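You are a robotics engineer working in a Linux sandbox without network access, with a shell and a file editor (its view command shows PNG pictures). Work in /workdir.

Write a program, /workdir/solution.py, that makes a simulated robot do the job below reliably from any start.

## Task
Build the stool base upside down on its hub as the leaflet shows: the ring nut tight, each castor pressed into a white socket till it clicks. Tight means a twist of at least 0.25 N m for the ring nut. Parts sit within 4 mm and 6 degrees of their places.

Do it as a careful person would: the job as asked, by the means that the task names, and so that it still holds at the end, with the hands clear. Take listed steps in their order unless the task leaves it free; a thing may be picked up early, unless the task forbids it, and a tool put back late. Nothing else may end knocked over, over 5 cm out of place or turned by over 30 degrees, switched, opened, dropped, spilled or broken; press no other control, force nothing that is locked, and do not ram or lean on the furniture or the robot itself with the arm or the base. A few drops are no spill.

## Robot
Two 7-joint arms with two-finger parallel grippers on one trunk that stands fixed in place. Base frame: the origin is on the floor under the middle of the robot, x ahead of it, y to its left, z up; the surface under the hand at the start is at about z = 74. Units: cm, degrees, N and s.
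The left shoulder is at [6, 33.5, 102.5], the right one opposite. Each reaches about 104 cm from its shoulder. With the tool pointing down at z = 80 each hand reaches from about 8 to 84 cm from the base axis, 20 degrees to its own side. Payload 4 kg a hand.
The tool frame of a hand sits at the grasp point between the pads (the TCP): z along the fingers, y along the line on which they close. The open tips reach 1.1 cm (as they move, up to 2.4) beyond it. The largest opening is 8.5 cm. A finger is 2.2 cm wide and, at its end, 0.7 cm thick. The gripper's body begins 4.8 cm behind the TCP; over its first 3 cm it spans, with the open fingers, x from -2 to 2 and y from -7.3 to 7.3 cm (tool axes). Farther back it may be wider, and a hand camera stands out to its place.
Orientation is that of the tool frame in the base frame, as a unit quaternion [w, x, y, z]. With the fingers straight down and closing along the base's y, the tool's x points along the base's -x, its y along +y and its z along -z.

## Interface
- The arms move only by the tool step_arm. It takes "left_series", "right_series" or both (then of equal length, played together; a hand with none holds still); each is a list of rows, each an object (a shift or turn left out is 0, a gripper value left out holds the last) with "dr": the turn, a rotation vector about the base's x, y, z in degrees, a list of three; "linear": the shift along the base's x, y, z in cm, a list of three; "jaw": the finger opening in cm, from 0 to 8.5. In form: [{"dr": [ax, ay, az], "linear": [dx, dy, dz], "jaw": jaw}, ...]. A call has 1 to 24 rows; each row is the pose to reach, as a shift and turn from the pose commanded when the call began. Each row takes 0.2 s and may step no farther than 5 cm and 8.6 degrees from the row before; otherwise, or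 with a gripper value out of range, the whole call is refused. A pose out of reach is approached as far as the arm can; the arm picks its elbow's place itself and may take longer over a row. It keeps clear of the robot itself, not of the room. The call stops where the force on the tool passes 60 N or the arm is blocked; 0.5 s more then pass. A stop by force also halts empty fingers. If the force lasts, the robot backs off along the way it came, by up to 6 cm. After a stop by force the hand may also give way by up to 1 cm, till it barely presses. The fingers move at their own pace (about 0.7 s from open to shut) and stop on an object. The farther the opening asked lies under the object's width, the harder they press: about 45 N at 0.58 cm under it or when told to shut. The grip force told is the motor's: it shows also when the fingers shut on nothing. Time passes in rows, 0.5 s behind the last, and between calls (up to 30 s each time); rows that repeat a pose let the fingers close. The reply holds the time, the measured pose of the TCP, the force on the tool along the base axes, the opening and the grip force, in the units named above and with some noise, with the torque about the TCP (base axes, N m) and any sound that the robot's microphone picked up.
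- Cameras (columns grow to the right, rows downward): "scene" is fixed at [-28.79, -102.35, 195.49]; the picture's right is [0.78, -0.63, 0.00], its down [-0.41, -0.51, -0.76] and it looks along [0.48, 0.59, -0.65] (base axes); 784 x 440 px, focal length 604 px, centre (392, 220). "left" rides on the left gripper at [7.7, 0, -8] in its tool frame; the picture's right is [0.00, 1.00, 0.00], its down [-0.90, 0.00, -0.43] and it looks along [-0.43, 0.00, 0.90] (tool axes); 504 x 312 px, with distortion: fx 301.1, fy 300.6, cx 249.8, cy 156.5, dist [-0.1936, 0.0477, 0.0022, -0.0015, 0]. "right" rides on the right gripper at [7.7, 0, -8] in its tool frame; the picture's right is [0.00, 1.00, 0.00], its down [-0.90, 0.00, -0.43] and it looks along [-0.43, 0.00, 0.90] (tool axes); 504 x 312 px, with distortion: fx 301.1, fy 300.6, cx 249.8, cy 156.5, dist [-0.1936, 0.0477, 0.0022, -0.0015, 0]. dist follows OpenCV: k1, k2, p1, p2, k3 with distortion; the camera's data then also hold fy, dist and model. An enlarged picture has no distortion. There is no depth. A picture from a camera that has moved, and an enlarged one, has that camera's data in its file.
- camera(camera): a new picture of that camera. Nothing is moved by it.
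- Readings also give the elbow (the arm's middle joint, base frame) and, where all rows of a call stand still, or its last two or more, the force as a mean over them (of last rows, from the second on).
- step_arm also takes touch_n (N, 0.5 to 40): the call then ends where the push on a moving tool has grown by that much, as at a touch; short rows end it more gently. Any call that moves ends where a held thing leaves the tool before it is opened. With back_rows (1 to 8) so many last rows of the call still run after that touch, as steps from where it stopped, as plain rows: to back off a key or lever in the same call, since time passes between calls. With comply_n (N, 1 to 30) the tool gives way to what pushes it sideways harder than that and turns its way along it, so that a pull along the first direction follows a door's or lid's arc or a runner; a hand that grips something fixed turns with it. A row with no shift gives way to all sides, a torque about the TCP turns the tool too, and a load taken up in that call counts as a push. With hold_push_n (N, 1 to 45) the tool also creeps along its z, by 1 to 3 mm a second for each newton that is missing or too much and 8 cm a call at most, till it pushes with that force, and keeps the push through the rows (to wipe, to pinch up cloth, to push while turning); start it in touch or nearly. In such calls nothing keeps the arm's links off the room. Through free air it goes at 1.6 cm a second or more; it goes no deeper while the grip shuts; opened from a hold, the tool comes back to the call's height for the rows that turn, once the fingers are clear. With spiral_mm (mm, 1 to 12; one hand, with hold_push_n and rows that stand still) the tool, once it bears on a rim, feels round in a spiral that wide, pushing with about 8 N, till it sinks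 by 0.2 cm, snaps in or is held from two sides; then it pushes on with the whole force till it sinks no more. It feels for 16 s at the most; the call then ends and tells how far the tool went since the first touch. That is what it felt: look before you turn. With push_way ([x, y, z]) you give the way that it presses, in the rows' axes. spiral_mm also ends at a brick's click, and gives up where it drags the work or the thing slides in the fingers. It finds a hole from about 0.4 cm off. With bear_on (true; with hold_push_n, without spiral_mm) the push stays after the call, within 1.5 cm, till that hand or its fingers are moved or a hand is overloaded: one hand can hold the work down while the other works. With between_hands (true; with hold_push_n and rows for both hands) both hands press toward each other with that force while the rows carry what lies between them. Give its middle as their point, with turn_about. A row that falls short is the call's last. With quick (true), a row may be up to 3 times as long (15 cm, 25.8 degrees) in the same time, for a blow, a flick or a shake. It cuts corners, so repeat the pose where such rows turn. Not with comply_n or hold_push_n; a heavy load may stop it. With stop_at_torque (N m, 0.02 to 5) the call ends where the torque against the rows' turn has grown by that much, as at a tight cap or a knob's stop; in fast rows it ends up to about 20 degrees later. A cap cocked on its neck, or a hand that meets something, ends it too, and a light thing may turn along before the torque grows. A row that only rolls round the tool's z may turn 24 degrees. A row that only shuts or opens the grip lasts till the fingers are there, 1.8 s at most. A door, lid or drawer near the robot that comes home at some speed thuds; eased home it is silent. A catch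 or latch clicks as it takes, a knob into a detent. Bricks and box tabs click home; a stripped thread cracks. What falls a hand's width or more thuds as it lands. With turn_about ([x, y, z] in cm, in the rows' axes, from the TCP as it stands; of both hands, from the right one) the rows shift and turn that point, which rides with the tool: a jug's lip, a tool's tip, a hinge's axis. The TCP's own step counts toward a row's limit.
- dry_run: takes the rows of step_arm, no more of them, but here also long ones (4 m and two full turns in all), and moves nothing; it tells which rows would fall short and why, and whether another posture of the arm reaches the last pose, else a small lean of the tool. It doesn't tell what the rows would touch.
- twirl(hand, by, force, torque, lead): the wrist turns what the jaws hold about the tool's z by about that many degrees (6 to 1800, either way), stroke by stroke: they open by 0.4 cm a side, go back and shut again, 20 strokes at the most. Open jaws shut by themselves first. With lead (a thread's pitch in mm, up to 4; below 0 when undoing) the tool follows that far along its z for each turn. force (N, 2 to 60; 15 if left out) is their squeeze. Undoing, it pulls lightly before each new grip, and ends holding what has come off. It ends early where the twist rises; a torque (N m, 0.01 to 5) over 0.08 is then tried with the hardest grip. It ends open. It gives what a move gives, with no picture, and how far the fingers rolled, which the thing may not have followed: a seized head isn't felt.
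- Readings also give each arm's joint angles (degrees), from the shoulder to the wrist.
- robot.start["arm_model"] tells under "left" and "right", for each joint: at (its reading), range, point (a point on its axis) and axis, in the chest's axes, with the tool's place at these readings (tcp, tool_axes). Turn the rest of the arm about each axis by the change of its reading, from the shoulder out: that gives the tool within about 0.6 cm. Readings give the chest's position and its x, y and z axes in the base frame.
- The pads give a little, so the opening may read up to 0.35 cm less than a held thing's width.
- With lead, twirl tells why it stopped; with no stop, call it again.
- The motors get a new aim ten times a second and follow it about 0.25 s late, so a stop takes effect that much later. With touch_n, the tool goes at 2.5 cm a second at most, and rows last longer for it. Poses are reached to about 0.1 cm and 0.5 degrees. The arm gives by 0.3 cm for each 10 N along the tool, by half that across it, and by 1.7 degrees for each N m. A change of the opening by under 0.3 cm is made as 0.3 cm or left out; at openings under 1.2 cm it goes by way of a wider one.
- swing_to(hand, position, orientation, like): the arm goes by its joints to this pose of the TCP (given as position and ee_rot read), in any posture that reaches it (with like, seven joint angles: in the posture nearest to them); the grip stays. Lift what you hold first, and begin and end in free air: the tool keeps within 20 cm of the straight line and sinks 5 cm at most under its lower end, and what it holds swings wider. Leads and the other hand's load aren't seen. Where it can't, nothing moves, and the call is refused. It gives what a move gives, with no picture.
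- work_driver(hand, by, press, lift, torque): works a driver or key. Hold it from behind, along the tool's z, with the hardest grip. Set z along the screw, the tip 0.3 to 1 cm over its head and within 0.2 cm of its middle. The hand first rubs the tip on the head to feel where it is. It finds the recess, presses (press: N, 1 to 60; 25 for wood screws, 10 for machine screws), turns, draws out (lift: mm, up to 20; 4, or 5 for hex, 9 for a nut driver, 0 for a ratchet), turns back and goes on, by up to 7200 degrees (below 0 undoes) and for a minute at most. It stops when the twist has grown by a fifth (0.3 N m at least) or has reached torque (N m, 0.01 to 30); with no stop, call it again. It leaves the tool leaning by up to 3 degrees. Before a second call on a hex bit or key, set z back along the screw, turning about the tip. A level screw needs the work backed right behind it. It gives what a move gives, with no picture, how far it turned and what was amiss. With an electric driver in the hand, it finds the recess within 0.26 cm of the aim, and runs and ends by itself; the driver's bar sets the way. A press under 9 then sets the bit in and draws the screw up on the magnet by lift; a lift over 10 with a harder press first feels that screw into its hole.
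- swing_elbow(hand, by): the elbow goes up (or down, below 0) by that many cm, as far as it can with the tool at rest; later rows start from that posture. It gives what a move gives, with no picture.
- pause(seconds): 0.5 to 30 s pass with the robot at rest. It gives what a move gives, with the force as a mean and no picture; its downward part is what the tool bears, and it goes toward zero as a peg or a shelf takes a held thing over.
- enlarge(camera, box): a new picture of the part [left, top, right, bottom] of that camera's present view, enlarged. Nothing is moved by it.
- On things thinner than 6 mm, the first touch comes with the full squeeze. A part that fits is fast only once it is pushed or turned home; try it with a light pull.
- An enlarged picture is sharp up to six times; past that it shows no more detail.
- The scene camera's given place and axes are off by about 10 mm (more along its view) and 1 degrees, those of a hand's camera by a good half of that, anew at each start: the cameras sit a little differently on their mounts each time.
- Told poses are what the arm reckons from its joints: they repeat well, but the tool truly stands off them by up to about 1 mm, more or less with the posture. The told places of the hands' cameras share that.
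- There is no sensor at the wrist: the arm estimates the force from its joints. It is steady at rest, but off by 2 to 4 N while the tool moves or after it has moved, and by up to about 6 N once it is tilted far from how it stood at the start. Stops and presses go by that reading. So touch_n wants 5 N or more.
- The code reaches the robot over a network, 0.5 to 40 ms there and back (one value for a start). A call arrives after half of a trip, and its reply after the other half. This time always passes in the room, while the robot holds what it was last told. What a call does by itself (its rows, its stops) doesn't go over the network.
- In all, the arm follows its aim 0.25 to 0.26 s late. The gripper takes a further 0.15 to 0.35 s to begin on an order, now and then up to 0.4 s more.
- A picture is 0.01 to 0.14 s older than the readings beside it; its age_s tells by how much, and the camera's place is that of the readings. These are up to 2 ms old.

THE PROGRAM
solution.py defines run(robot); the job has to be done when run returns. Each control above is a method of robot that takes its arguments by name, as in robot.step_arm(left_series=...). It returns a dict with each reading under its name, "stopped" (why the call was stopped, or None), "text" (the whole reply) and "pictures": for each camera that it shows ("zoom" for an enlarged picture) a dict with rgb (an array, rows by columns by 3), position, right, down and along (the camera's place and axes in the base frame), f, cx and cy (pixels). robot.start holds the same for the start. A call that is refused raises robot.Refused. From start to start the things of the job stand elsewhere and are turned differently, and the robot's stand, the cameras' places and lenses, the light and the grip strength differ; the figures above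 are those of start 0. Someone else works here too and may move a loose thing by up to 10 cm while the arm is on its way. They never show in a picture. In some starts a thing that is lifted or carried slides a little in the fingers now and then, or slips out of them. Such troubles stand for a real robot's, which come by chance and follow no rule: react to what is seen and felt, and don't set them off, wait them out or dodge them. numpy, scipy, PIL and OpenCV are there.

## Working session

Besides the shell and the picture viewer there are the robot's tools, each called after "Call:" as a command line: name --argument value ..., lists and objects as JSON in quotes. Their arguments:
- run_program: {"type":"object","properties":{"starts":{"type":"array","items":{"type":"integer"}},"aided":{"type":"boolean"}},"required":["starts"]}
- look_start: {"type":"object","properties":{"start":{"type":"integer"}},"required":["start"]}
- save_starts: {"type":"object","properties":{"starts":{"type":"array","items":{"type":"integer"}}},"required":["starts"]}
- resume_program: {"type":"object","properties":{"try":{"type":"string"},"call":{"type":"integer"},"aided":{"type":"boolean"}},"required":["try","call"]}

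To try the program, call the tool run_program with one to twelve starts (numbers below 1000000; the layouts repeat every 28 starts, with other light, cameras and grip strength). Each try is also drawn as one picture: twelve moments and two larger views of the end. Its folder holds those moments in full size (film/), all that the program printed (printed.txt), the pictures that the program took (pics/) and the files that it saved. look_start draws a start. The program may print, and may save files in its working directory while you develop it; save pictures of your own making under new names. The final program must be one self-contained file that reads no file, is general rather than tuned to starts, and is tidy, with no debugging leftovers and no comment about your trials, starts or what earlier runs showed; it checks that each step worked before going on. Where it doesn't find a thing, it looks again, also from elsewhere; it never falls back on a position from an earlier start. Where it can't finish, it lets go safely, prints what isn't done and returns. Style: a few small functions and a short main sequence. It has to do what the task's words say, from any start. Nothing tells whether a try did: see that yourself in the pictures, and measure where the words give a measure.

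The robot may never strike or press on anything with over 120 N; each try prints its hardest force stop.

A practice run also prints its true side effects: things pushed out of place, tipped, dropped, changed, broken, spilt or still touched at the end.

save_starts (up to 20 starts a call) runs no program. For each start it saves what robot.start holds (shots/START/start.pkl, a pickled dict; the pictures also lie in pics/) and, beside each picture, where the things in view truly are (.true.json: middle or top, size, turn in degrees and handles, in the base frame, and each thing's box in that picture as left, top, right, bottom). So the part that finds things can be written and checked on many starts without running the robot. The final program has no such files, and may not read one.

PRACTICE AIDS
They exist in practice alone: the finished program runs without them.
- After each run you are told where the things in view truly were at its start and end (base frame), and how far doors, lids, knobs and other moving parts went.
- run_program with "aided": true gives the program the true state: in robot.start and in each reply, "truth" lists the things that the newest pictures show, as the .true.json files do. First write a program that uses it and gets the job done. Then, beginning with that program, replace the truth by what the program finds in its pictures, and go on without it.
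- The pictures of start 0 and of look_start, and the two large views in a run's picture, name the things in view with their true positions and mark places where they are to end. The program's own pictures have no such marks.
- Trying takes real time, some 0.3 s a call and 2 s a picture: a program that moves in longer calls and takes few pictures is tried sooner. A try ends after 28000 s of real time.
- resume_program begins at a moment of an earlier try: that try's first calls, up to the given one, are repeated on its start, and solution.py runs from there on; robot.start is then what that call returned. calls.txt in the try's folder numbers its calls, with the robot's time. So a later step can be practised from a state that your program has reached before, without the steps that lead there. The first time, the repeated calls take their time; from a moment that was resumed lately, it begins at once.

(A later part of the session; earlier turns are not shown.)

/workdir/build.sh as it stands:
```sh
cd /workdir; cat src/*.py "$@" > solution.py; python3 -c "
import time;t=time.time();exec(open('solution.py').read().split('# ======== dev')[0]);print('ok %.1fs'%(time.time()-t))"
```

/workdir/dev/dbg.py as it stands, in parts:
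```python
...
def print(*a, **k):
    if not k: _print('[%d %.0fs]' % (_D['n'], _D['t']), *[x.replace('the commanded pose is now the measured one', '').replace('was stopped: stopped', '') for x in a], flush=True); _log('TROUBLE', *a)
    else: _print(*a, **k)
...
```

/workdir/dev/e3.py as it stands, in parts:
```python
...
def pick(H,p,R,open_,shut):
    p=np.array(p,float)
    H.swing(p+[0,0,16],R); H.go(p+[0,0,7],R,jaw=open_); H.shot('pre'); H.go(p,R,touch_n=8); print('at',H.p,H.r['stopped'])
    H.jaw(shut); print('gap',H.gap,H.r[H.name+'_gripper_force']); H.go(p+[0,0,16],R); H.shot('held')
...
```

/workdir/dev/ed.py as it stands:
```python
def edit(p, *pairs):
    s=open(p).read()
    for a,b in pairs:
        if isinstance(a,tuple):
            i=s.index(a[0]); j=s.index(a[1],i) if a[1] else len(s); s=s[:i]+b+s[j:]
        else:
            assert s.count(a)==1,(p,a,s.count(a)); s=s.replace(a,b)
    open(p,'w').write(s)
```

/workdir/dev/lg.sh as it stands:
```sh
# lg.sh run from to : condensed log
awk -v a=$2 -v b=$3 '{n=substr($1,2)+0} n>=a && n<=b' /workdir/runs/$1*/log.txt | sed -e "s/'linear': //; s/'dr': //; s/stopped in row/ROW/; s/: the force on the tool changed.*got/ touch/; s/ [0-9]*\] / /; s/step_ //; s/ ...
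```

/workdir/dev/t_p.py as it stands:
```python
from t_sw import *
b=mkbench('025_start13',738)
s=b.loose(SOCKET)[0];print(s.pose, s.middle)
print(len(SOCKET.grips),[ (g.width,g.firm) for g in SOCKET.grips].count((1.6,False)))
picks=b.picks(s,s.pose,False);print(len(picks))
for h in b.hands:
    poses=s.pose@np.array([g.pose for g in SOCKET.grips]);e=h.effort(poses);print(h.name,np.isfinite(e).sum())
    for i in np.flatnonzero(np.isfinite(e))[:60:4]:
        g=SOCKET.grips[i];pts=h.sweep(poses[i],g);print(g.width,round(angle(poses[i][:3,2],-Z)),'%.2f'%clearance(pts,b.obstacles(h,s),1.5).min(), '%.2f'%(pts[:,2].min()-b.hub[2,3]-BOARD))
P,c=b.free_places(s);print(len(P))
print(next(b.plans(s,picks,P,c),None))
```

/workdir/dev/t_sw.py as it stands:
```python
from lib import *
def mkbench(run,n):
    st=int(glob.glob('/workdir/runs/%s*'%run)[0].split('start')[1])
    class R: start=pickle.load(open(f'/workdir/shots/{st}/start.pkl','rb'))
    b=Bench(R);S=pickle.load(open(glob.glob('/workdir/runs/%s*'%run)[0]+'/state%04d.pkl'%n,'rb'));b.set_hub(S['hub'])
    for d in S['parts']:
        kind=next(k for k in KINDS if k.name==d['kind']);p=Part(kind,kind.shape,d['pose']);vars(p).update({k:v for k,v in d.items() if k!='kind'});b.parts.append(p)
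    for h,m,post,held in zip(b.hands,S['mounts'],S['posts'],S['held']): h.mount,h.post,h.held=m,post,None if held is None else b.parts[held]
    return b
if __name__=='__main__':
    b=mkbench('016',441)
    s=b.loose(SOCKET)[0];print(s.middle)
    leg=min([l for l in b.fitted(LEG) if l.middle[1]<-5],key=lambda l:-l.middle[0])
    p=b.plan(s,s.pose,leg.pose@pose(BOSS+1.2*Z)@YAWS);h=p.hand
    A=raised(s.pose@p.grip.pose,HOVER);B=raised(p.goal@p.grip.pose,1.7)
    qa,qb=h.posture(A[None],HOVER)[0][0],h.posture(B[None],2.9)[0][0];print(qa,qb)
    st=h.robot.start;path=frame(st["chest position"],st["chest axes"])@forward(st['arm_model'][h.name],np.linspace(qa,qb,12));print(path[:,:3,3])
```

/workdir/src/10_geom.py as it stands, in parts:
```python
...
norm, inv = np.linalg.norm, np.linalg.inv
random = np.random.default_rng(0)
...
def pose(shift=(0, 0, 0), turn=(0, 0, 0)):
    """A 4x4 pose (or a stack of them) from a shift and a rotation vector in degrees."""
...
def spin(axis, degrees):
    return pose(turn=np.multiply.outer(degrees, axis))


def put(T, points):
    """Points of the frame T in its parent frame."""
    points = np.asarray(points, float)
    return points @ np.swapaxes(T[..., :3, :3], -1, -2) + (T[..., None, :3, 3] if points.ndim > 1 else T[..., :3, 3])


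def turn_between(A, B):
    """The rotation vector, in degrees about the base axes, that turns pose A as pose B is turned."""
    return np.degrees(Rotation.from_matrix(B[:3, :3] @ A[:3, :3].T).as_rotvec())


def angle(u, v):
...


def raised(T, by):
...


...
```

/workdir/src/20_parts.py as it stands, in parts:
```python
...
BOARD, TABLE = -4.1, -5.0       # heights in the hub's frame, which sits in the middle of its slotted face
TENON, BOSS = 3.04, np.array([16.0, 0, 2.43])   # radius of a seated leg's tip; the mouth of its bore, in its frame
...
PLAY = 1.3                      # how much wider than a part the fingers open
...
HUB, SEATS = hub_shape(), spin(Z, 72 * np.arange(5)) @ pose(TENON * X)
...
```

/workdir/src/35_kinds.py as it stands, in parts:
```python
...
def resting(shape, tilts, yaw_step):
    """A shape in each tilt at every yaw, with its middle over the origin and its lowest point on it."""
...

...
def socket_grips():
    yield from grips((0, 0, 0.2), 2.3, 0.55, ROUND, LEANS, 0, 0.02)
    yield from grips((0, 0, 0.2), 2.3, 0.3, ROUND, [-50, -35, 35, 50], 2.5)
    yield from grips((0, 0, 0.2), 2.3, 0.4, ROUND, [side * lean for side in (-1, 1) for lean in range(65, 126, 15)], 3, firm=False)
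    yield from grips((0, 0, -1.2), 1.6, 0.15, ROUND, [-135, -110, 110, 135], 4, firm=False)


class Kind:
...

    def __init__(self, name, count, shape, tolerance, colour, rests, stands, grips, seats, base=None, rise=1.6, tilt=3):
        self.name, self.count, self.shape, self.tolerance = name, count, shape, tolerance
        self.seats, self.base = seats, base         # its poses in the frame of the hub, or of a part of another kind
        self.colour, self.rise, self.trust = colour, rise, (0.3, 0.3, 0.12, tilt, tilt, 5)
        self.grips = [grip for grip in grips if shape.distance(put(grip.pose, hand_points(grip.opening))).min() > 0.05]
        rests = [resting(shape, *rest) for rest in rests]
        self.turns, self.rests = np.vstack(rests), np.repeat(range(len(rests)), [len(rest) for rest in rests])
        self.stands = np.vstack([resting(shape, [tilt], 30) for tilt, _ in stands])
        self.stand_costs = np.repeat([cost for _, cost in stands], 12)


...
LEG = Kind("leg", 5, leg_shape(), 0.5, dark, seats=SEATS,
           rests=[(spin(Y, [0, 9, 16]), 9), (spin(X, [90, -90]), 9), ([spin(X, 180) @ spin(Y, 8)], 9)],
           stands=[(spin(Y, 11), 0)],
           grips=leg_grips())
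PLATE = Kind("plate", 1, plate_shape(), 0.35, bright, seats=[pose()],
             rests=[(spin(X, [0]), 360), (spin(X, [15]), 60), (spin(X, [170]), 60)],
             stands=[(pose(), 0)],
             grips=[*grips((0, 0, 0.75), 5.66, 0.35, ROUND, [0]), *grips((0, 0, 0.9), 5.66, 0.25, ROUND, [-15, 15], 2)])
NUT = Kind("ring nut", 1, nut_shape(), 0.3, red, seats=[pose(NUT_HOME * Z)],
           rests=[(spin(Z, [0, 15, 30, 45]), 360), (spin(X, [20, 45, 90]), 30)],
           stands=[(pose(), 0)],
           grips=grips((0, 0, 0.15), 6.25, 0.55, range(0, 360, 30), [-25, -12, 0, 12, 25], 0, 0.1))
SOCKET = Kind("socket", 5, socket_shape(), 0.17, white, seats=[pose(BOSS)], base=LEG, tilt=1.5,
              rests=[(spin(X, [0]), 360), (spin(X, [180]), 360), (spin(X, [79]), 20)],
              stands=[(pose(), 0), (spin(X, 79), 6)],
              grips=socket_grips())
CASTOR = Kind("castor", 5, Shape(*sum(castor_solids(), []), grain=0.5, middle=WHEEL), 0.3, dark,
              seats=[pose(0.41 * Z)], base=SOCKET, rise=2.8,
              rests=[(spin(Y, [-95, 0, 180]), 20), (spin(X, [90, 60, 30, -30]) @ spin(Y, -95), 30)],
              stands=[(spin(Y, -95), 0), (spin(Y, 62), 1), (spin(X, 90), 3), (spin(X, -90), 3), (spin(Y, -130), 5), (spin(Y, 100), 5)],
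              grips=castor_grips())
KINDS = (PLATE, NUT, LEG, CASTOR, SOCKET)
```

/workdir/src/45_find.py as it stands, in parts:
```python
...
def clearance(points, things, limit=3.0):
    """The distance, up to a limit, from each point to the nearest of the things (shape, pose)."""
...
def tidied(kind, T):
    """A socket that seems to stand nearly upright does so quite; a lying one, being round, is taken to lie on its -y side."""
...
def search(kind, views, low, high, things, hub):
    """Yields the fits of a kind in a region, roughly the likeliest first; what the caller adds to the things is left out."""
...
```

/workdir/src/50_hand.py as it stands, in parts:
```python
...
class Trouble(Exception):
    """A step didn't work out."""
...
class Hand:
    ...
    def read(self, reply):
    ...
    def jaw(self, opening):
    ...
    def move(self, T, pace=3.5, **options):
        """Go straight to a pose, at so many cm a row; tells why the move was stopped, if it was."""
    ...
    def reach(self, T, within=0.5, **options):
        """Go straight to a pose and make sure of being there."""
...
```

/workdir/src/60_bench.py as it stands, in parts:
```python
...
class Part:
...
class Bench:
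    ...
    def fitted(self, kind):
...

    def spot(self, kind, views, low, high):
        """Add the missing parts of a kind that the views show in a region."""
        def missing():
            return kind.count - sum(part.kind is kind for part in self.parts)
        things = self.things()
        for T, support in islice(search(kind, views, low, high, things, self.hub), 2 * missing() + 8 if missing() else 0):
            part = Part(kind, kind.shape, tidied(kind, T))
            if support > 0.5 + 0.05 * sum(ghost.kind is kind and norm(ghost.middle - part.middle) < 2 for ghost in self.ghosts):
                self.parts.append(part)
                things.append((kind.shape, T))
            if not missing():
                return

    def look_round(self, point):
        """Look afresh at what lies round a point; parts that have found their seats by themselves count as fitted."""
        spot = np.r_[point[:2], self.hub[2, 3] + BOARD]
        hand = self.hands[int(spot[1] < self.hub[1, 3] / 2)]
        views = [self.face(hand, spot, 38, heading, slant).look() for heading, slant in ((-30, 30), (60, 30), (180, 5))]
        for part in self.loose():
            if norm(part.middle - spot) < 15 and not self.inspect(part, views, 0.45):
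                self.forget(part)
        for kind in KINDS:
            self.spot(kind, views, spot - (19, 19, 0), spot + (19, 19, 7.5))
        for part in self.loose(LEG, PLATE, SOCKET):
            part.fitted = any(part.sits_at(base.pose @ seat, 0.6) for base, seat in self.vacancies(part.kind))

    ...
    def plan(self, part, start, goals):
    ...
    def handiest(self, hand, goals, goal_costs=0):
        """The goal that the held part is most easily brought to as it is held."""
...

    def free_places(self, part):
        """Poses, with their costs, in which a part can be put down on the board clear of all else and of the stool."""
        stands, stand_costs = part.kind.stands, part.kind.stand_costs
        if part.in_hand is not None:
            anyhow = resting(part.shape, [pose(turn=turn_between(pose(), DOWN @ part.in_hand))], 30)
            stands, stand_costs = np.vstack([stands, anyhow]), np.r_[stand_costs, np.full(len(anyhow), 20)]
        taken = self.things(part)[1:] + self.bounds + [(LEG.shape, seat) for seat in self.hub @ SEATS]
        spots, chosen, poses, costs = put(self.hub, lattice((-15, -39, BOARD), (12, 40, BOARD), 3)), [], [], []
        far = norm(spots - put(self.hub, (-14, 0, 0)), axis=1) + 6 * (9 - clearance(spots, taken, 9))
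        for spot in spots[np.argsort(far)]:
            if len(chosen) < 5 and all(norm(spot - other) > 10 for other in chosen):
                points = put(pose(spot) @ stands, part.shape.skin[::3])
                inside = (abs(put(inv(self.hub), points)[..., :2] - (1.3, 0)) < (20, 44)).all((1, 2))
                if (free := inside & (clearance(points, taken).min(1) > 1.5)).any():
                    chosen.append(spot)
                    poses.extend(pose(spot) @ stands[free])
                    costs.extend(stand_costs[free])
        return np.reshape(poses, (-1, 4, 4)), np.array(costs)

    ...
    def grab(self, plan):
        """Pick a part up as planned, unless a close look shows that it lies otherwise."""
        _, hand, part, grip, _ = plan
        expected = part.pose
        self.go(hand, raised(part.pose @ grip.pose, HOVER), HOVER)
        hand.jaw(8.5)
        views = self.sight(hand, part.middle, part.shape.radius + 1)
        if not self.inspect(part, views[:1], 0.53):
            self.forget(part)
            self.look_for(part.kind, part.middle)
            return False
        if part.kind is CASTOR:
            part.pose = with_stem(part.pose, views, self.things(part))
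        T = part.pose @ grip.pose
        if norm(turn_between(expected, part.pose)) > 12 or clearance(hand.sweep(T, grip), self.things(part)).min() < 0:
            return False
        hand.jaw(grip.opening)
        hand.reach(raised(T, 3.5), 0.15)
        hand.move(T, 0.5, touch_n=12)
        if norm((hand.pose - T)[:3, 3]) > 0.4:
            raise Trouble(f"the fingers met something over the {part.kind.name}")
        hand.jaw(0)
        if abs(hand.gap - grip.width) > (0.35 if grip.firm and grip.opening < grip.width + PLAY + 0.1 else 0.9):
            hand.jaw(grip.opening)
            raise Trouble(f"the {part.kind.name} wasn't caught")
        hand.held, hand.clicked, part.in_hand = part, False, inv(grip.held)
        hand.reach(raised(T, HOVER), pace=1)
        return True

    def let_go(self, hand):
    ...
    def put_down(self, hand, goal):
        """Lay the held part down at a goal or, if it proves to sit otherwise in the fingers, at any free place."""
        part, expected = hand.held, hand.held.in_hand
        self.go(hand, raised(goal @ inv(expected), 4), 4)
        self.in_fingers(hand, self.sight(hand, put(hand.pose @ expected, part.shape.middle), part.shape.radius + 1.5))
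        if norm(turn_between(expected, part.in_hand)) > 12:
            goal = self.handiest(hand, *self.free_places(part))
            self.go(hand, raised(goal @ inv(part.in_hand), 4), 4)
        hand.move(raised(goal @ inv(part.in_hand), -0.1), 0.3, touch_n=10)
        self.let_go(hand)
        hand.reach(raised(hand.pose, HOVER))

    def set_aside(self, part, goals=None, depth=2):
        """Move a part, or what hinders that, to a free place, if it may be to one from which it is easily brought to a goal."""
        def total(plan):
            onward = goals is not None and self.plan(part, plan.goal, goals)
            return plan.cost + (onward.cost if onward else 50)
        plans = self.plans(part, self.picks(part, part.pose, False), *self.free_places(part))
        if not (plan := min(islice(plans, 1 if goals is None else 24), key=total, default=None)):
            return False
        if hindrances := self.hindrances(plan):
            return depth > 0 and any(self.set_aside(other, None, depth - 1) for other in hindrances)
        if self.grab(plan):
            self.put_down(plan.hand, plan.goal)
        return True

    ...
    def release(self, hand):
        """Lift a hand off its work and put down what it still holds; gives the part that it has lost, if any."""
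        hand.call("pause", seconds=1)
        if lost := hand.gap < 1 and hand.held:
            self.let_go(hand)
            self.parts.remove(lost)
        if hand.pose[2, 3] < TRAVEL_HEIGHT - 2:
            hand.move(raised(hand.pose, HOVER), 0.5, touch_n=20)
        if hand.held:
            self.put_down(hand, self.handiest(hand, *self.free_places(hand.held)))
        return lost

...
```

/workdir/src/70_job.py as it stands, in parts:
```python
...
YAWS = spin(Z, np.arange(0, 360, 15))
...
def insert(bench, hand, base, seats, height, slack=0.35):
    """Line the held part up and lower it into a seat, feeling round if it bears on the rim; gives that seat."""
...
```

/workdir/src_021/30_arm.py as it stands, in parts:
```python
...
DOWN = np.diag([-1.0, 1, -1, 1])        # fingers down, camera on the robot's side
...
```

View /workdir/v/a.png

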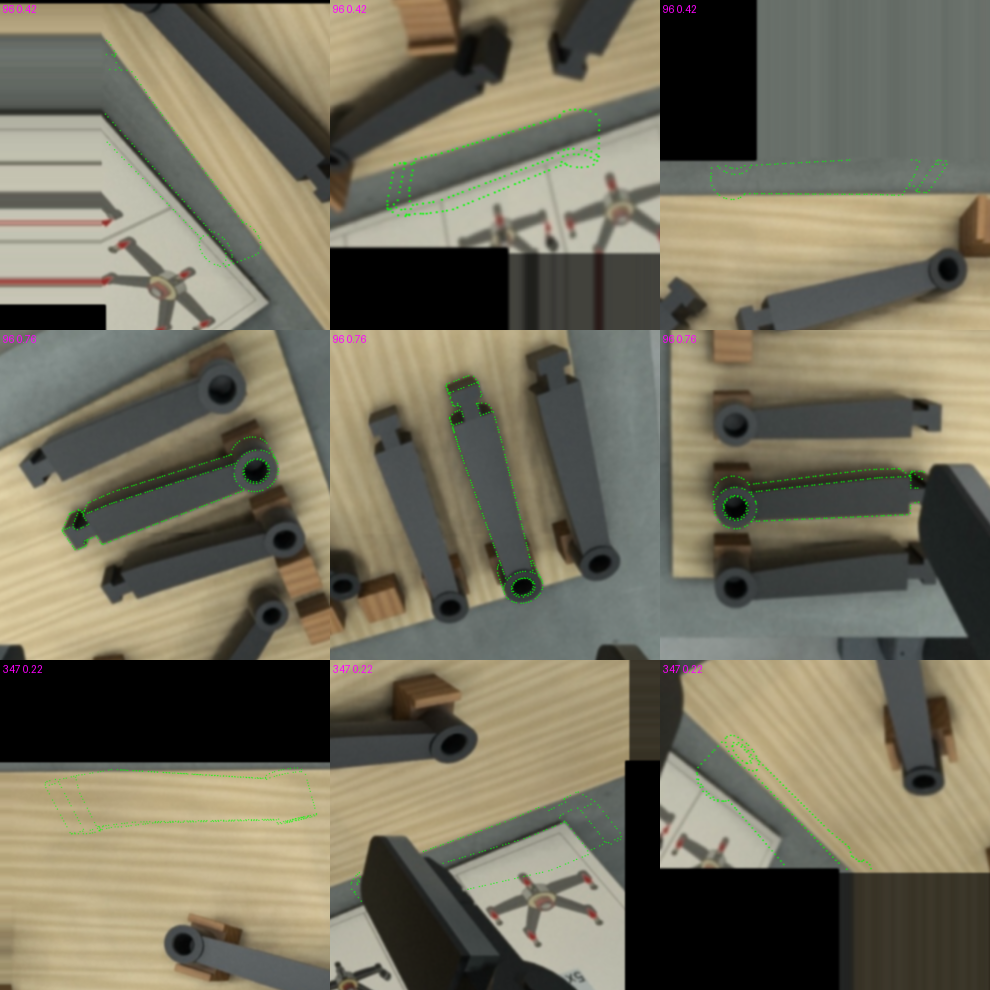

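```bash
cd /workdir/dev && bash lg.sh 025_start12 305 375 200 | grep -v "aligned\|register\|spot"; echo; bash lg.sh 025_start12 815 920 200 | grep -v "aligned\|register\|spot"
```

```text
[305 417s l swing 0 -> [80.46 3.7 92.94] g 8.5 F [ 0.3 0.9 -1.2] q [ 15 61 0 33 -18 65 89] 
[306 418s l 3 {[1.14, -0.34, -7.84], [-0.1, -0.19, -0.05]} -> [81.53 3.36 85.17] g 8.5 F [-1. 0.2 -1.7] q 
[316 420s track inspect leg [311] sup 0.86 moved [ 0.24 -0.01 0. ] [ 0.2 -3.5 0.6]
[317 422s l 1 {'jaw': 5.07} -> [81.53 3.35 85.15] g 5.11 F [-1.3 0.3 -1.9] q 
[318 423s l 1 {[0.21, -0.01, -3.07], [0.4, -3.3, 0.54]} -> [81.71 3.37 82. ] g 5.11 F [ 0.8 0.5 -1.9] q 
[319 426s l 7 {[0.03, -0.03, -3.42], [-0.15, -0.06, 0.04]} {'touch_n': 12} -> [81.8 3.3 78.65] g 5.11 F [ 0. 1.2 -0.5] q 
[320 427s l 1 {'jaw': 0.0} -> [81.81 3.3 78.7 ] g 3.51 F [-0.1 1.3 0.9] q 
[321 429s l 7 {[-0.07, 0.04, 6.38], [0.2, 0.07, 0.0]} -> [81.72 3.36 85.05] g 3.51 F [ 0. 2.4 -2.5] q 
[322 430s l 3 {[0.0, 0.0, 7.95], [0.0, 0.0, 0.0]} -> [81.77 3.36 92.9 ] g 3.51 F [ 0.4 1.6 -2.8] q 
[323 437s l swing 0 -> [79.38 7.07 92.92] g 3.51 F [-0.4 0.3 -0.2] q [ 25 52 2 53 14 48 -31] 
[324 438s l 2 {[-0.03, 0.03, -5.71], [-0.3, -0.09, 0.13]} -> [79.27 7.1 87.24] g 3.51 F [-1.7 1.1 -0.1] q 
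[334 440s track in_fingers leg [329, 334] sup 0.25 moved [ 0.02 0.12 -0.03] [ 0.1 -1.7 -0.5]
[334 440s track in_fingers leg [329, 334] sup 0.19 moved [-0.2 -0.08 0.23] [-0.6 1.3 -1.3]
[334 440s track in_fingers leg [329, 334] sup 0.14 moved [-0.29 -0.16 -0.04] [0.7 0. 0.4]
[334 440s track in_fingers leg [329, 334] sup 0.26 moved [-0.19 0.23 -0.39] [-0.4 -9.8 3.6]
[334 440s track in_fingers leg [329, 334] sup 0.25 moved [-0.01 -0. -0.01] [-0. -0.1 0.1]
[334 440s track in_fingers leg [329, 334] sup 0.24 moved [-0.27 0.16 0.5 ] [-0.1 -2.1 0.5]
[334 440s track in_fingers leg [329, 334] sup 0.14 moved [ 0.12 0.14 -0.24] [-0.8 0.6 0.4]
[334 440s track in_fingers leg [329, 334] sup 0.11 moved [0.27 0. 0.65] [-0.2 2.2 -0. ]
[334 440s TROUBLE fit_leg: the leg can't be made out in the fingers
[336 448s l 14 {[0.0, 0.0, 6.5], [0.0, 0.0, 0.0]} {'touch_n': 20} -> [79.34 7.14 93.75] g 3.51 F [-0.9 -0.6 -0.8] q 
[337 451s l swing 0 -> [58.75 27.97 92.96] g 3.51 F [ 0.2 -0.3 -1.3] q [ 6 25 -1 101 4 35 -10] 
[338 452s l 3 {[0.03, 0.01, -10.3], [-0.11, 0.0, -0.02]} -> [58.77 27.95 82.62] g 3.51 F [ 0.3 0.5 -1.1] q 
[348 454s track in_fingers leg [343, 348] sup 0.28 moved [-0.23 0.24 -0.09] [-0.3 -0.5 3. ]
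[348 454s track in_fingers leg [343, 348] sup 0.15 moved [-0.11 -0.04 0.28] [-0.4 2. -1.5]
[348 454s track in_fingers leg [343, 348] sup 0.15 moved [ 0.08 -0.09 0.23] [ 0.3 -1.5 0.5]
[348 454s track in_fingers leg [343, 348] sup 0.28 moved [-0.14 0.23 -0.36] [ -0.9 -11. 3.3]
[348 454s track in_fingers leg [343, 348] sup 0.29 moved [-0.23 0.24 -0.06] [-0.3 -0.4 2.9]
[348 454s track in_fingers leg [343, 348] sup 0.30 moved [-0.31 0.25 0.01] [-1.1 12.1 2.9]
[348 454s track in_fingers leg [343, 348] sup 0.17 moved [-0.02 0.22 0.37] [-0.2 3.6 -0.7]
[348 454s track in_fingers leg [343, 348] sup 0.17 moved [0.61 0.02 0.07] [-0.3 2.8 0. ]
[349 461s l 14 {[0.03, -0.0, -4.08], [-0.11, 0.0, -0.02]} {'touch_n': 10} -> [58.91 28.01 79. ] g 3.51 F [-0.1 0.6 6.6] q 
[350 462s l 1 {'jaw': 4.81} -> [58.9 28.01 79. ] g 4.8 F [ 0.8 -0.1 -0.3] q 
[351 463s l 2 {[0.0, 0.0, 6.5], [0.0, 0.0, 0.0]} -> [58.83 27.96 85.17] g 4.8 F [-0.6 0.1 -1.1] q 
[352 465s l 3 {[0.0, 0.0, 7.83], [0.0, 0.0, 0.0]} -> [58.78 27.94 92.98] g 4.8 F [ 0.6 0.4 -0.6] q 
[353 473s l swing 0 -> [ 69.61 12.59 100.36] g 4.8 F [ 0.2 0.3 -1.2] q [ 24 52 24 34 -20 92 -160] 
[354 474s l 1 {'jaw': 8.5} -> [ 69.61 12.6 100.36] g 8.46 F [ 0.2 0.3 -1.4] q 
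[360 491s l swing 0 -> [67.12 2.7 99.37] g 8.46 F [ 0.9 0.5 -0.9] q [ 29 52 -1 34 8 87 130] 
[366 500s l swing 0 -> [ 76.63 7.96 102.53] g 8.5 F [ 0.4 0.3 -1.2] q [ 21 52 0 33 4 75 -11] 
[367 501s l 1 {[1.57, -0.64, 0.03], [-0.08, -0.02, 0.13]} -> [ 78.19 7.28 102.6 ] g 8.46 F [ 0.4 1.2 -0.8] q 
[373 503s FETCH leg
[374 505s l 1 {[-1.6, 0.62, 0.0], [0.0, 0.0, 0.0]} -> [ 76.6 7.88 102.51] g 8.46 F [ 0.5 0.9 -0.7] q 
[375 513s l swing 0 -> [55.67 27.98 92.96] g 8.46 F [ 0.8 2. -0.6] q [-24 28 -44 106 38 40 140] 

[815 1117s r 4 {[0.0, 0.0, 6.5], [0.0, 0.0, 0.0]} -> [83.95 6.83 91.65] g 5.5 F [ 0. -2.6 -2.8] q 
[816 1118s r 1 {'jaw': 8.5} -> [83.87 6.91 91.69] g 8.46 F [ 0.5 -2. -3. ] q 
[816 1118s FETCH castor
[817 1123s r swing 0 -> [ 80.98 -15.26 101.79] g 8.46 F [-0.5 -1.4 -3.5] q [ 11 40 1 68 -15 32 -97] 
[818 1127s r swing 0 -> [ 76.61 -38.83 92.96] g 8.46 F [ 1. -1.4 -3.8] q [ -16 40 0 91 -75 26 -127] 
[819 1128s r 3 {[0.02, -0.06, -8.63], [0.16, -0.11, -0.03]} -> [ 76.73 -38.96 84.37] g 8.46 F [-0.4 -2. -3.3] q 
[826 1130s track inspect castor [824] sup 0.78 moved [-0.06 -0.21 0.01] [ 0.3 -0.4 -1.2]
[826 1130s fit with_stem castor [824, 826] sup 0.79 moved [-0. -0. 0.] [-0.2 -0.7 -0.5]
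[826 1130s stem [0. 2. 1.]
[827 1133s r 1 {'jaw': 5.6} -> [ 76.7 -38.94 84.34] g 5.62 F [-1.2 -2. -4.3] q 
[828 1134s r 1 {[-0.1, -0.17, -2.98], [0.53, 1.34, -0.25]} -> [ 76.59 -39.02 81.34] g 5.62 F [ 1.3 -1.6 -3.6] q 
[829 1136s r 7 {[0.01, -0.09, -3.48], [-0.0, 0.19, 0.15]} {'touch_n': 12} -> [ 76.56 -39.22 78.05] g 5.62 F [-1. -2.2 -1.2] q 
[830 1138s r 1 {'jaw': 0.0} -> [ 76.51 -39.61 78. ] g 4.02 F [-0.5 -4. -0.6] q 
[831 1140s r 7 {[0.09, 0.5, 6.36], [0.57, 0.06, 0.21]} -> [ 76.64 -38.61 84.26] g 3.47 F [ 0.1 -0.5 -5. ] q 
[832 1141s r 1 {[-0.04, -0.5, 0.1], [-0.47, -0.23, -0.26]} -> [ 76.55 -39.26 84.33] g 3.47 F [-0.7 -0.7 -4.2] q 
[833 1142s r 3 {[0.0, 0.0, 8.67], [0.0, 0.0, 0.0]} -> [ 76.55 -39.15 93.01] g 3.47 F [-1.1 -0.2 -2.7] q 
[833 1142s REFUSED [ -16. 40. 1. 90. -73. 27. -130.] [ 29. 63. -0. 44. -52. 43. 74.] True
[834 1149s r swing 0 -> [82.66 -8.47 93.74] g 3.47 F [-0.9 -1.2 -4.3] q [ 6 52 0 67 -62 35 -29] 
[835 1156s r swing 0 -> [72.93 22.61 92.95] g 3.43 F [-0.2 -0.7 -3.4] q [ 29 64 1 44 -53 44 74] 
[836 1157s r 1 {[-0.03, -0.03, -2.36], [-0.07, -0.14, 0.17]} -> [72.95 22.58 90.81] g 3.43 F [ 0.4 -0.8 -2.6] q 
[846 1159s track in_fingers castor [841, 846] sup 0.21 moved [-0.08 -0.41 -0.09] [ 1.2 -0.9 0.7]
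[846 1159s track in_fingers castor [841, 846] sup 0.19 moved [-0.14 -0.38 -0.11] [ 0.2 -0.7 1. ]
[846 1159s track in_fingers castor [841, 846] sup 0.19 moved [-0.17 -0.34 -0.11] [ 1.9 -1. 1.5]
[846 1159s track in_fingers castor [841, 846] sup 0.22 moved [-0.27 -0.31 -0.04] [-0.1 0.1 -0.6]
[846 1159s track in_fingers castor [841, 846] sup 0.22 moved [-0.06 -0.42 -0.06] [ 0.1 0.2 -0.1]
[846 1159s track in_fingers castor [841, 846] sup 0.23 moved [-0.26 -0.4 0.31] [-0.1 0.3 -0.5]
[846 1159s track in_fingers castor [841, 846] sup 0.21 moved [-0.11 -0.36 -0.18] [ 3.5 -0.4 1. ]
[846 1159s track in_fingers castor [841, 846] sup 0.24 moved [-0.22 -0.1 -0.13] [-0. 1.2 0.1]
[846 1159s TROUBLE fit_castor: the castor can't be made out in the fingers
[849 1168s r 14 {[0.0, 0.0, 6.5], [0.0, 0.0, 0.0]} {'touch_n': 20} -> [72.91 22.54 97.16] g 3.43 F [-0.6 -0.1 -5. ] q 
[850 1172s r swing 0 -> [ 59.21 13.56 101.6 ] g 3.43 F [ 0.1 -0.1 -4.3] q [44 36 1 70 7 44 71] 
[851 1176s r swing 0 -> [51.33 6.92 93.01] g 3.43 F [ 0.6 -0.9 -3.2] q [58 34 0 99 64 41 73] 
[852 1178s r 4 {[0.03, 0.02, -10.94], [-0.15, -0.18, 0.06]} -> [51.39 6.97 82.13] g 3.43 F [-0.3 -1.3 -3.1] q 
[859 1180s track in_fingers castor [857, 859] sup 0.22 moved [-0.89 -0.03 0.55] [-1.2 -3.8 -0.2]
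[859 1180s track in_fingers castor [857, 859] sup 0.23 moved [ 1.91 -0.02 0.81] [ 0.3 -1. -0.3]
[859 1180s track in_fingers castor [857, 859] sup 0.21 moved [-0.9 -0.02 0.62] [-0.6 -1.9 -0.4]
[859 1180s track in_fingers castor [857, 859] sup 0.19 moved [-1.21 -0.05 0.61] [-0.7 -0.8 0.1]
[859 1180s track in_fingers castor [857, 859] sup 0.21 moved [-0.89 -0. 0.56] [-0.2 -5.6 0.3]
[859 1180s track in_fingers castor [857, 859] sup 0.22 moved [-0.87 0.02 0.69] [0.7 2.2 0.4]
[859 1180s track in_fingers castor [857, 859] sup 0.22 moved [-1.49 -0.04 0.61] [-1. -2.1 -0.4]
[859 1180s track in_fingers castor [857, 859] sup 0.28 moved [1.9 0.01 0.72] [0.2 1.5 0.5]
[860 1185s r 14 {[-0.03, -0.02, -4.14], [0.19, 0.18, -0.17]} {'touch_n': 10} -> [51.47 6.99 79.32] g 0.0 F [-0.3 -2. -2.3] q ROW 13 (right hand): the force on the tool changed by as much as was asked;
[861 1186s r 1 {'jaw': 1.3} -> [51.38 6.93 79.33] g 1.29 F [-0.6 -1.3 -3.3] q 
[862 1188s r 2 {[0.0, 0.0, 6.5], [0.0, 0.0, 0.0]} -> [51.37 6.94 85.73] g 1.29 F [ 0.1 -1.2 -4.1] q 
[863 1189s r 3 {[0.0, 0.0, 7.27], [0.0, 0.0, 0.0]} -> [51.38 6.89 93.04] g 1.29 F [-0.1 -1.8 -3.2] q 
[864 1198s r swing 0 -> [ 56.1 -27.37 110.59] g 1.29 F [-1.1 -1.1 -2.6] q [-10 21 3 77 -32 80 -90] 
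[865 1200s r 1 {'jaw': 8.5} -> [ 56.11 -27.4 110.58] g 8.5 F [-0.6 0.2 -3.6] q 
[866 1204s l swing 0 -> [ 63.55 27.88 100.36] g 8.5 F [-0.6 -0.2 -0.6] q [ 6 36 4 64 -4 76 -152] 
[872 1219s l swing 0 -> [ 67.51 13.26 100.38] g 8.5 F [ 0.9 -0.9 -1.8] q [ 19 51 -1 35 6 93 100] 
[878 1226s l swing 0 -> [ 71.72 22.5 102.55] g 8.5 F [0. 2. 0.4] q [ 11 36 1 63 4 60 -12] 
[883 1228s FETCH castor
[884 1233s l swing 0 -> [ 56.11 42.3 110.54] g 8.5 F [-0.7 -0.2 -1.9] q [-27 28 2 66 -31 92 -78] 
[885 1242s r swing 0 -> [51.94 6.98 92.98] g 8.5 F [-0.2 -2. -2.5] q [57 35 -2 98 65 41 72] 
[886 1243s r 3 {[0.01, 0.01, -7.67], [-0.13, 0.0, -0.3]} -> [51.93 7.01 85.26] g 8.5 F [ 0.9 -1.2 -2.1] q 
[893 1245s track inspect castor [891] sup 0.22 moved [0.01 0.21 0.04] [-1.3 -1.2 -0.4]
[894 1247s r 3 {[0.0, 0.0, 7.66], [0.0, 0.0, 0.0]} -> [52. 7.02 93.04] g 8.5 F [-1.1 -1.5 -3.4] q 
[895 1256s r swing 0 -> [ 56.17 -27.38 110.57] g 8.5 F [ 0.4 -0.1 -3.1] q [-10 21 2 77 -31 80 -91] 
[896 1261s l swing 0 -> [ 43.33 12.37 100.36] g 8.5 F [ 1.1 0.3 -1.3] q [ 66 19 50 98 -17 66 -161] 
[902 1269s l swing 0 -> [ 44.29 6.01 109.16] g 8.5 F [ 0.1 -0.2 -1.3] q [ 52 13 22 85 -5 71 -39] 
[903 1276s l swing 0 -> [ 45.69 -1.21 100.38] g 8.5 F [0. 0. 0.2] q [42 31 -3 72 6 77 85] 
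[909 1281s l swing 0 -> [ 48.28 3.41 112.14] g 8.5 F [-0.8 1.5 -0.7] q [39 13 -1 82 10 65 21] 
[910 1285s l swing 0 -> [ 51.52 7. 102.49] g 8.5 F [-1. 0.2 -0.8] q [ 37 19 1 91 14 54 -43] 
[916 1294s l swing 0 -> [ 56.05 42.22 110.61] g 8.5 F [-0.1 1.8 -1.5] q [-28 28 1 66 -30 92 -79] 
[917 1300s r swing 0 -> [54.96 4.75 92.98] g 8.5 F [ 0.2 -1.5 -2.9] q [ 57 38 2 93 60 45 -105] 
[918 1301s r 3 {[0.03, 0.0, -8.79], [0.17, -0.24, 0.18]} -> [54.96 4.79 84.18] g 8.5 F [-1.6 -0.6 -2.7] q 
```

```bash
cd /workdir/dev && python3 vw.py 025_start12 ../v/a.png 311 329 343r 824 826 841 846r 857r 859r
```

```text
(no output)
```

View /workdir/v/a.png

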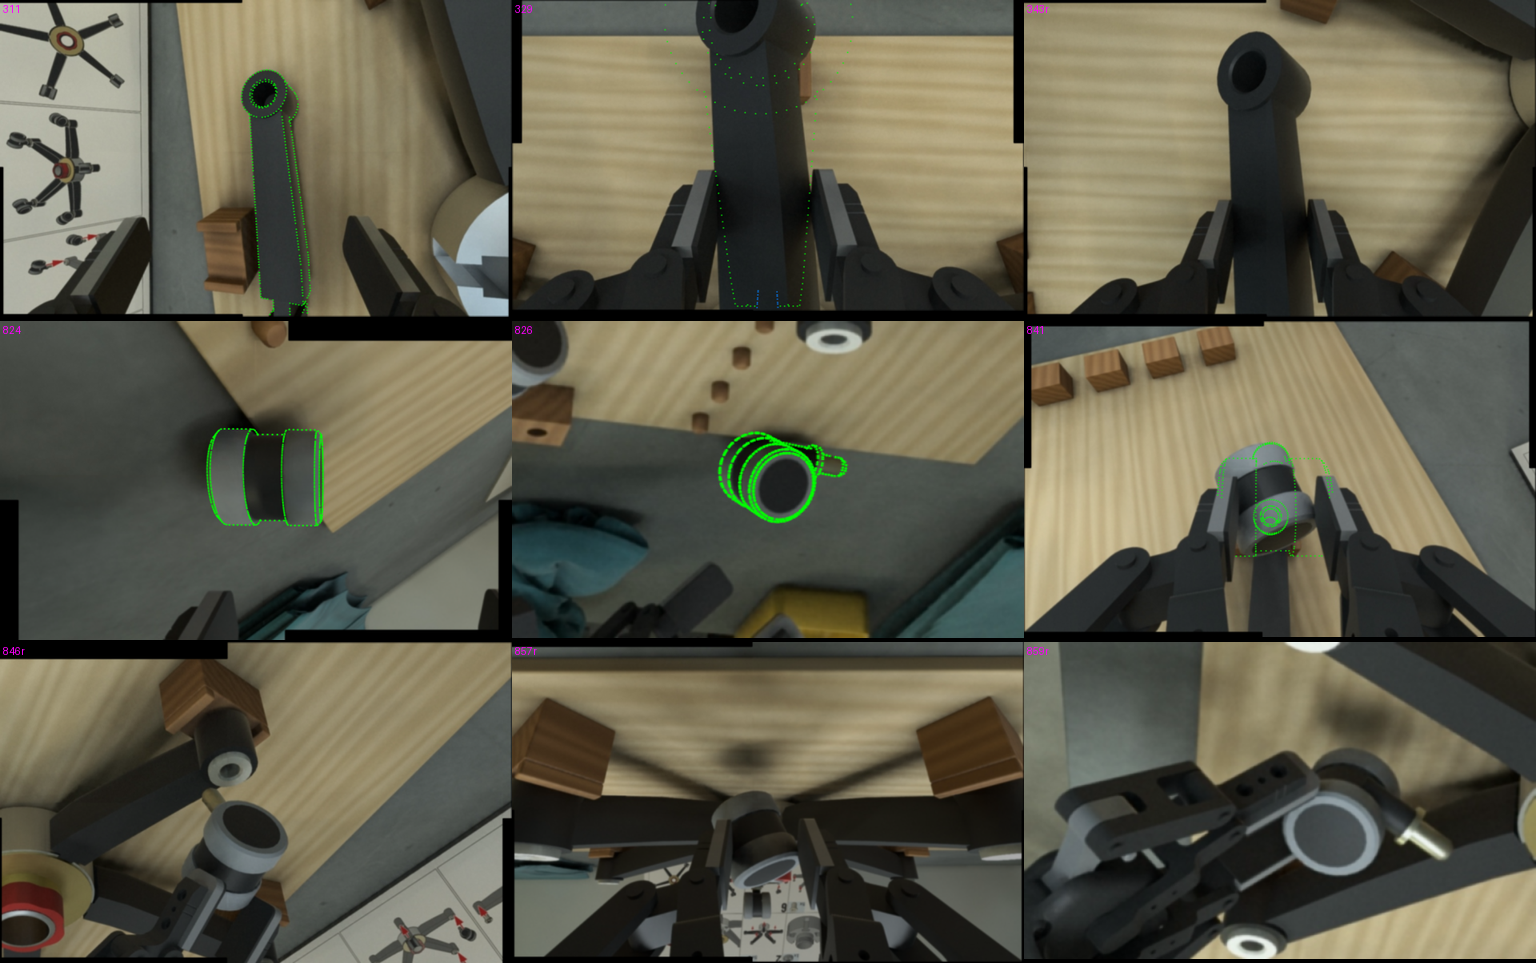

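```bash
cd /workdir && cp -r src src_025 && python3 - <<'EOF'
import sys
sys.path.insert(0,'dev')
from ed import edit
edit('src/35_kinds.py',
 ("ROUND, [-135, -110, 110, 135], 4, firm=False)", "ROUND, [-135, -122, -110, 110, 122, 135], 4, firm=False)"),
 ("seats, base=None, rise=1.6, tilt=3):", "seats, base=None, rise=1.6, tilt=3, least=0.55):"),
 ("        self.colour, self.rise, self.trust = colour, rise, (0.3, 0.3, 0.12, tilt, tilt, 5)\n",
  "        self.colour, self.rise, self.trust = colour, rise, (0.3, 0.3, 0.12, tilt, tilt, 5)\n"
  "        self.least = least                          # the share of its outline that has to be seen for a find\n"),
 ("base=LEG, tilt=1.5,", "base=LEG, tilt=1.5, least=0.5,"),
 ("base=SOCKET, rise=2.8,", "base=SOCKET, rise=2.8, least=0.5,"),
 ("""        self.stands = np.vstack([resting(shape, [tilt], 30) for tilt, _ in stands])
        self.stand_costs = np.repeat([cost for _, cost in stands], 12)
""", """        self.stands = np.vstack([raised(resting(shape, [tilt], 30), drop) for tilt, _ in stands])
        self.stand_costs = np.repeat([cost for _, cost in stands], 12)
"""),
 ("tilt=3, least=0.55):", "tilt=3, least=0.55, drop=0):"),
 ("base=LEG, tilt=1.5, least=0.5,", "base=LEG, tilt=1.5, least=0.5, drop=0.3,"))
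s=open('src/60_bench.py').read()
a=s.index('    def spot(self'); b=s.index('    def look_round')
s=s[:a]+'''    def spot(self, kind, views, low, high):
        """Add the missing parts of a kind that the views show in a region; doubtful finds give way to clearer ones."""
        missing, things, finds = kind.count - sum(part.kind is kind for part in self.parts), self.things(), []
        for T, support in islice(search(kind, views, low, high, things, self.hub), 2 * missing + 8 if missing else 0):
            part = Part(kind, kind.shape, tidied(kind, T))
            support -= kind.least + 0.05 * sum(ghost.kind is kind and norm(ghost.middle - part.middle) < 2 for ghost in self.ghosts)
            if support > 0:
                finds.append((support, part))
                things.append((kind.shape, T))
            if sum(support > 0.07 for support, _ in finds) == missing:
                break
        self.parts += [part for _, part in sorted(finds, key=lambda find: -find[0])[:missing]]

'''+s[b:]
open('src/60_bench.py','w').write(s)
edit('src/60_bench.py',
 ('''    def free_places(self, part):
        """Poses, with their costs, in which a part can be put down on the board clear of all else and of the stool."""
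        stands, stand_costs = part.kind.stands, part.kind.stand_costs
        if part.in_hand is not None:
            anyhow = resting(part.shape, [pose(turn=turn_between(pose(), DOWN @ part.in_hand))], 30)
            stands, stand_costs = np.vstack([stands, anyhow]), np.r_[stand_costs, np.full(len(anyhow), 20)]
''','''    def free_places(self, part, in_hand):
        """Poses, with their costs, in which a part can be put down on the board clear of all else and of the stool.

        At worst it is put down just as it hangs from an upright hand."""
        anyhow = resting(part.shape, [pose(turn=turn_between(pose(), DOWN @ in_hand))], 30)
        stands, stand_costs = np.vstack([part.kind.stands, anyhow]), np.r_[part.kind.stand_costs, np.full(len(anyhow), 60)]
'''),
 ("goal = self.handiest(hand, *self.free_places(part))", "goal = self.handiest(hand, *self.free_places(part, part.in_hand))"),
 ("self.handiest(hand, *self.free_places(hand.held)))", "self.handiest(hand, *self.free_places(hand.held, hand.held.in_hand)))"),
 ('''        plans = self.plans(part, self.picks(part, part.pose, False), *self.free_places(part))
''','''        if not (picks := self.picks(part, part.pose, False)):
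            return False
        plans = self.plans(part, picks, *self.free_places(part, inv(min(picks, key=lambda pick: pick[0])[2].held)))
'''),
 ('''        hand.jaw(0)
        if abs(hand.gap - grip.width) > (0.35 if grip.firm and grip.opening < grip.width + PLAY + 0.1 else 0.9):
            hand.jaw(grip.opening)
            raise Trouble(f"the {part.kind.name} wasn't caught")
''','''        hand.jaw(0)
        for height in (0, 2):
            hand.reach(raised(T, height), 1, pace=0.7)
            if abs(hand.gap - grip.width) > (0.35 if grip.firm and grip.opening < grip.width + PLAY + 0.1 else 0.9):
                hand.move(T, 0.3, touch_n=10)
                hand.jaw(grip.opening)
                raise Trouble(f"the {part.kind.name} wasn't caught")
'''))
EOF
cd dev; sed -i 's/b.free_places(s)/b.free_places(s,inv(min(picks,key=lambda p:p[0])[2].held))/' t_p.py; cat >> t_p.py <<'EOF'
for p in islice(b.plans(s,picks,P,c),0,200,12): print('%.1f'%p.cost,p.hand.name,p.goal[:3,3],round(angle(p.goal[:3,2],Z)),round(angle((s.pose@p.grip.pose)[:3,2],-Z)),round(angle((p.goal@p.grip.pose)[:3,2],-Z)))
EOF
python3 t_p.py | tail -22 | cut -c1-200; sed -n '/def put_down/,/def set_aside/p' ../src/60_bench.py
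```

```text
1.6 58 0.76 -0.14
1.6 45 0.46 0.95
1.6 58 0.65 0.85
1.6 58 -1.06 0.85
1.6 58 0.10 0.85
180
Plan(cost=np.float64(16.41360311524829), hand=<lib.Hand object at 0x7f1d43a49810>, part=<lib.Part object at 0x7f1d43bd6830>, grip=Grip(pose=array([[ 0.09,  0.98,  0.15, -0.34],
       [-0.52,  0.17, -0.84,  1.91],
       [-0.85,  0.  ,  0.53, -2.41],
       [ 0.  ,  0.  ,  0.  ,  1.  ]]), held=array([[ 0.09,  0.98,  0.15, -0.34],
       [-0.52,  0.17, -0.84,  1.91],
       [-0.85,  0.  ,  0.53, -2.41],
       [ 0.  ,  0.  ,  0.  ,  1.  ]]), width=1.6, opening=2.9000000000000004, cost=4.0, firm=False), goal=array([[  0.5 ,  -0.17,   0.85,  59.13],
       [  0.87,   0.1 ,  -0.49, -19.31],
       [  0.  ,   0.98,   0.19,  76.33],
       [  0.  ,   0.  ,   0.  ,   1.  ]]))
16.4 right [ 59.13 -19.31  76.33] 79 58 44
21.8 right [64.55 32.84 76.33] 79 58 44
65.2 right [ 58.18 -19.4   75.99] 135 45 0
67.2 right [59.1  23.08 75.99] 135 45 14
69.5 left [53.04 31.81 75.99] 135 58 48
71.3 left [58.54 22.52 75.99] 135 58 48
    def put_down(self, hand, goal):
        """Lay the held part down at a goal or, if it proves to sit otherwise in the fingers, at any free place."""
        part, expected = hand.held, hand.held.in_hand
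        self.go(hand, raised(goal @ inv(expected), 4), 4)
        self.in_fingers(hand, self.sight(hand, put(hand.pose @ expected, part.shape.middle), part.shape.radius + 1.5))
        if norm(turn_between(expected, part.in_hand)) > 12:
            goal = self.handiest(hand, *self.free_places(part, part.in_hand))
            self.go(hand, raised(goal @ inv(part.in_hand), 4), 4)
        hand.move(raised(goal @ inv(part.in_hand), -0.1), 0.3, touch_n=10)
        self.let_go(hand)
        hand.reach(raised(hand.pose, HOVER))

    def set_aside(self, part, goals=None, depth=2):
```

```bash
cd /workdir && bash build.sh dev/dbg.py; cat > dev/t_r.py <<'EOF'
"""Monte Carlo: is there a way on from any resting pose?"""
from t_sw import *
rng=np.random.default_rng(int(sys.argv[2]))
kind={k.name:k for k in KINDS}[sys.argv[1]]
b=mkbench('025_start13',738)
b.parts=[p for p in b.parts if p.fitted and (kind in(SOCKET,CASTOR) or p.kind is LEG and kind is not LEG)]
leg=b.fitted(LEG)[0] if kind is not LEG else None
for n in range(int(sys.argv[3])):
    while True:
        xy=rng.uniform((-24,-58),(22,50));on=-19.5<xy[0] and -44.7<xy[1]<45
        R={SOCKET:[spin(X,0),spin(X,180),spin(X,79),spin(X,79)],CASTOR:[spin(Y,-95),spin(Y,62),spin(X,90),spin(X,-90)],LEG:[spin(Y,11),spin(X,90),spin(X,-90),spin(X,180)@spin(Y,8)],PLATE:[pose(),spin(X,170)],NUT:[pose(),spin(X,180),spin(X,90)]}[kind]
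        j=rng.integers(len(R));T=b.hub@pose((*xy,BOARD if on else TABLE))@spin(Z,rng.uniform(0,360))@resting(kind.shape,[R[j]],360)[0]
        if clearance(put(T,kind.shape.skin),b.things()+b.bounds).min()>-0.1: break
    p=Part(kind,kind.shape,tidied(kind,T));b.parts.append(p);txt='';t0=time.time()
    leg=b.fitted(LEG)[rng.integers(5)] if kind is not LEG else None
    goals={LEG:lambda:b.hub@SEATS[[rng.integers(5)]],PLATE:lambda:b.hub@YAWS,NUT:lambda:b.hub@raised(YAWS,2.93),SOCKET:lambda:leg.pose@raised(pose(BOSS)@YAWS,1),CASTOR:lambda:leg.pose@raised(pose(BOSS)@YAWS,.41)}[kind]()
    b.grab=lambda plan:True
    def pd(hand,goal): p.pose=goal
    b.put_down=pd
    for k in range(4):
        if b.plan(p,p.pose,goals): txt+=' OK';break
        if not b.set_aside(p,goals): txt+=' STUCK';break
        txt+=' ->%d'%angle(p.pose[:3,2],Z)
    print(kind.name,j,xy.round(),txt,'%.0fs'%(time.time()-t0),flush=True);b.parts.remove(p)
EOF
cd dev; (nohup sh -c 'python3 t_r.py socket 1 100 > /tmp/r_s.txt 2>&1; python3 t_r.py leg 1 60 > /tmp/r_l.txt 2>&1; python3 t_r.py plate 1 20 > /tmp/r_p.txt 2>&1;python3 t_r.py "ring nut" 1 30 > /tmp/r_n.txt 2>&1; python3 t_r.py castor 1 80 > /tmp/r_c.txt 2>&1' >/dev/null 2>&1 &) ; sleep 45; cat /tmp/r_s.txt
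```

```text
ok 3.7s
socket 0 [-0. 45.]  OK 2s
socket 1 [-10. -12.]  ->135 ->125 ->125 ->125 4s
socket 3 [  1. -55.]  OK 0s
socket 0 [-9. 27.]  OK 3s
socket 3 [-18. -14.]  ->79 OK 12s
socket 1 [ 11. -28.]  ->79 OK 6s
socket 1 [20. 20.]  ->135 ->125 ->125 ->125 3s
socket 1 [-17.  47.]  ->135 ->125 ->125 ->125 3s
socket 1 [ 5. 26.]  ->135 ->125 ->125 ->79 7s
```

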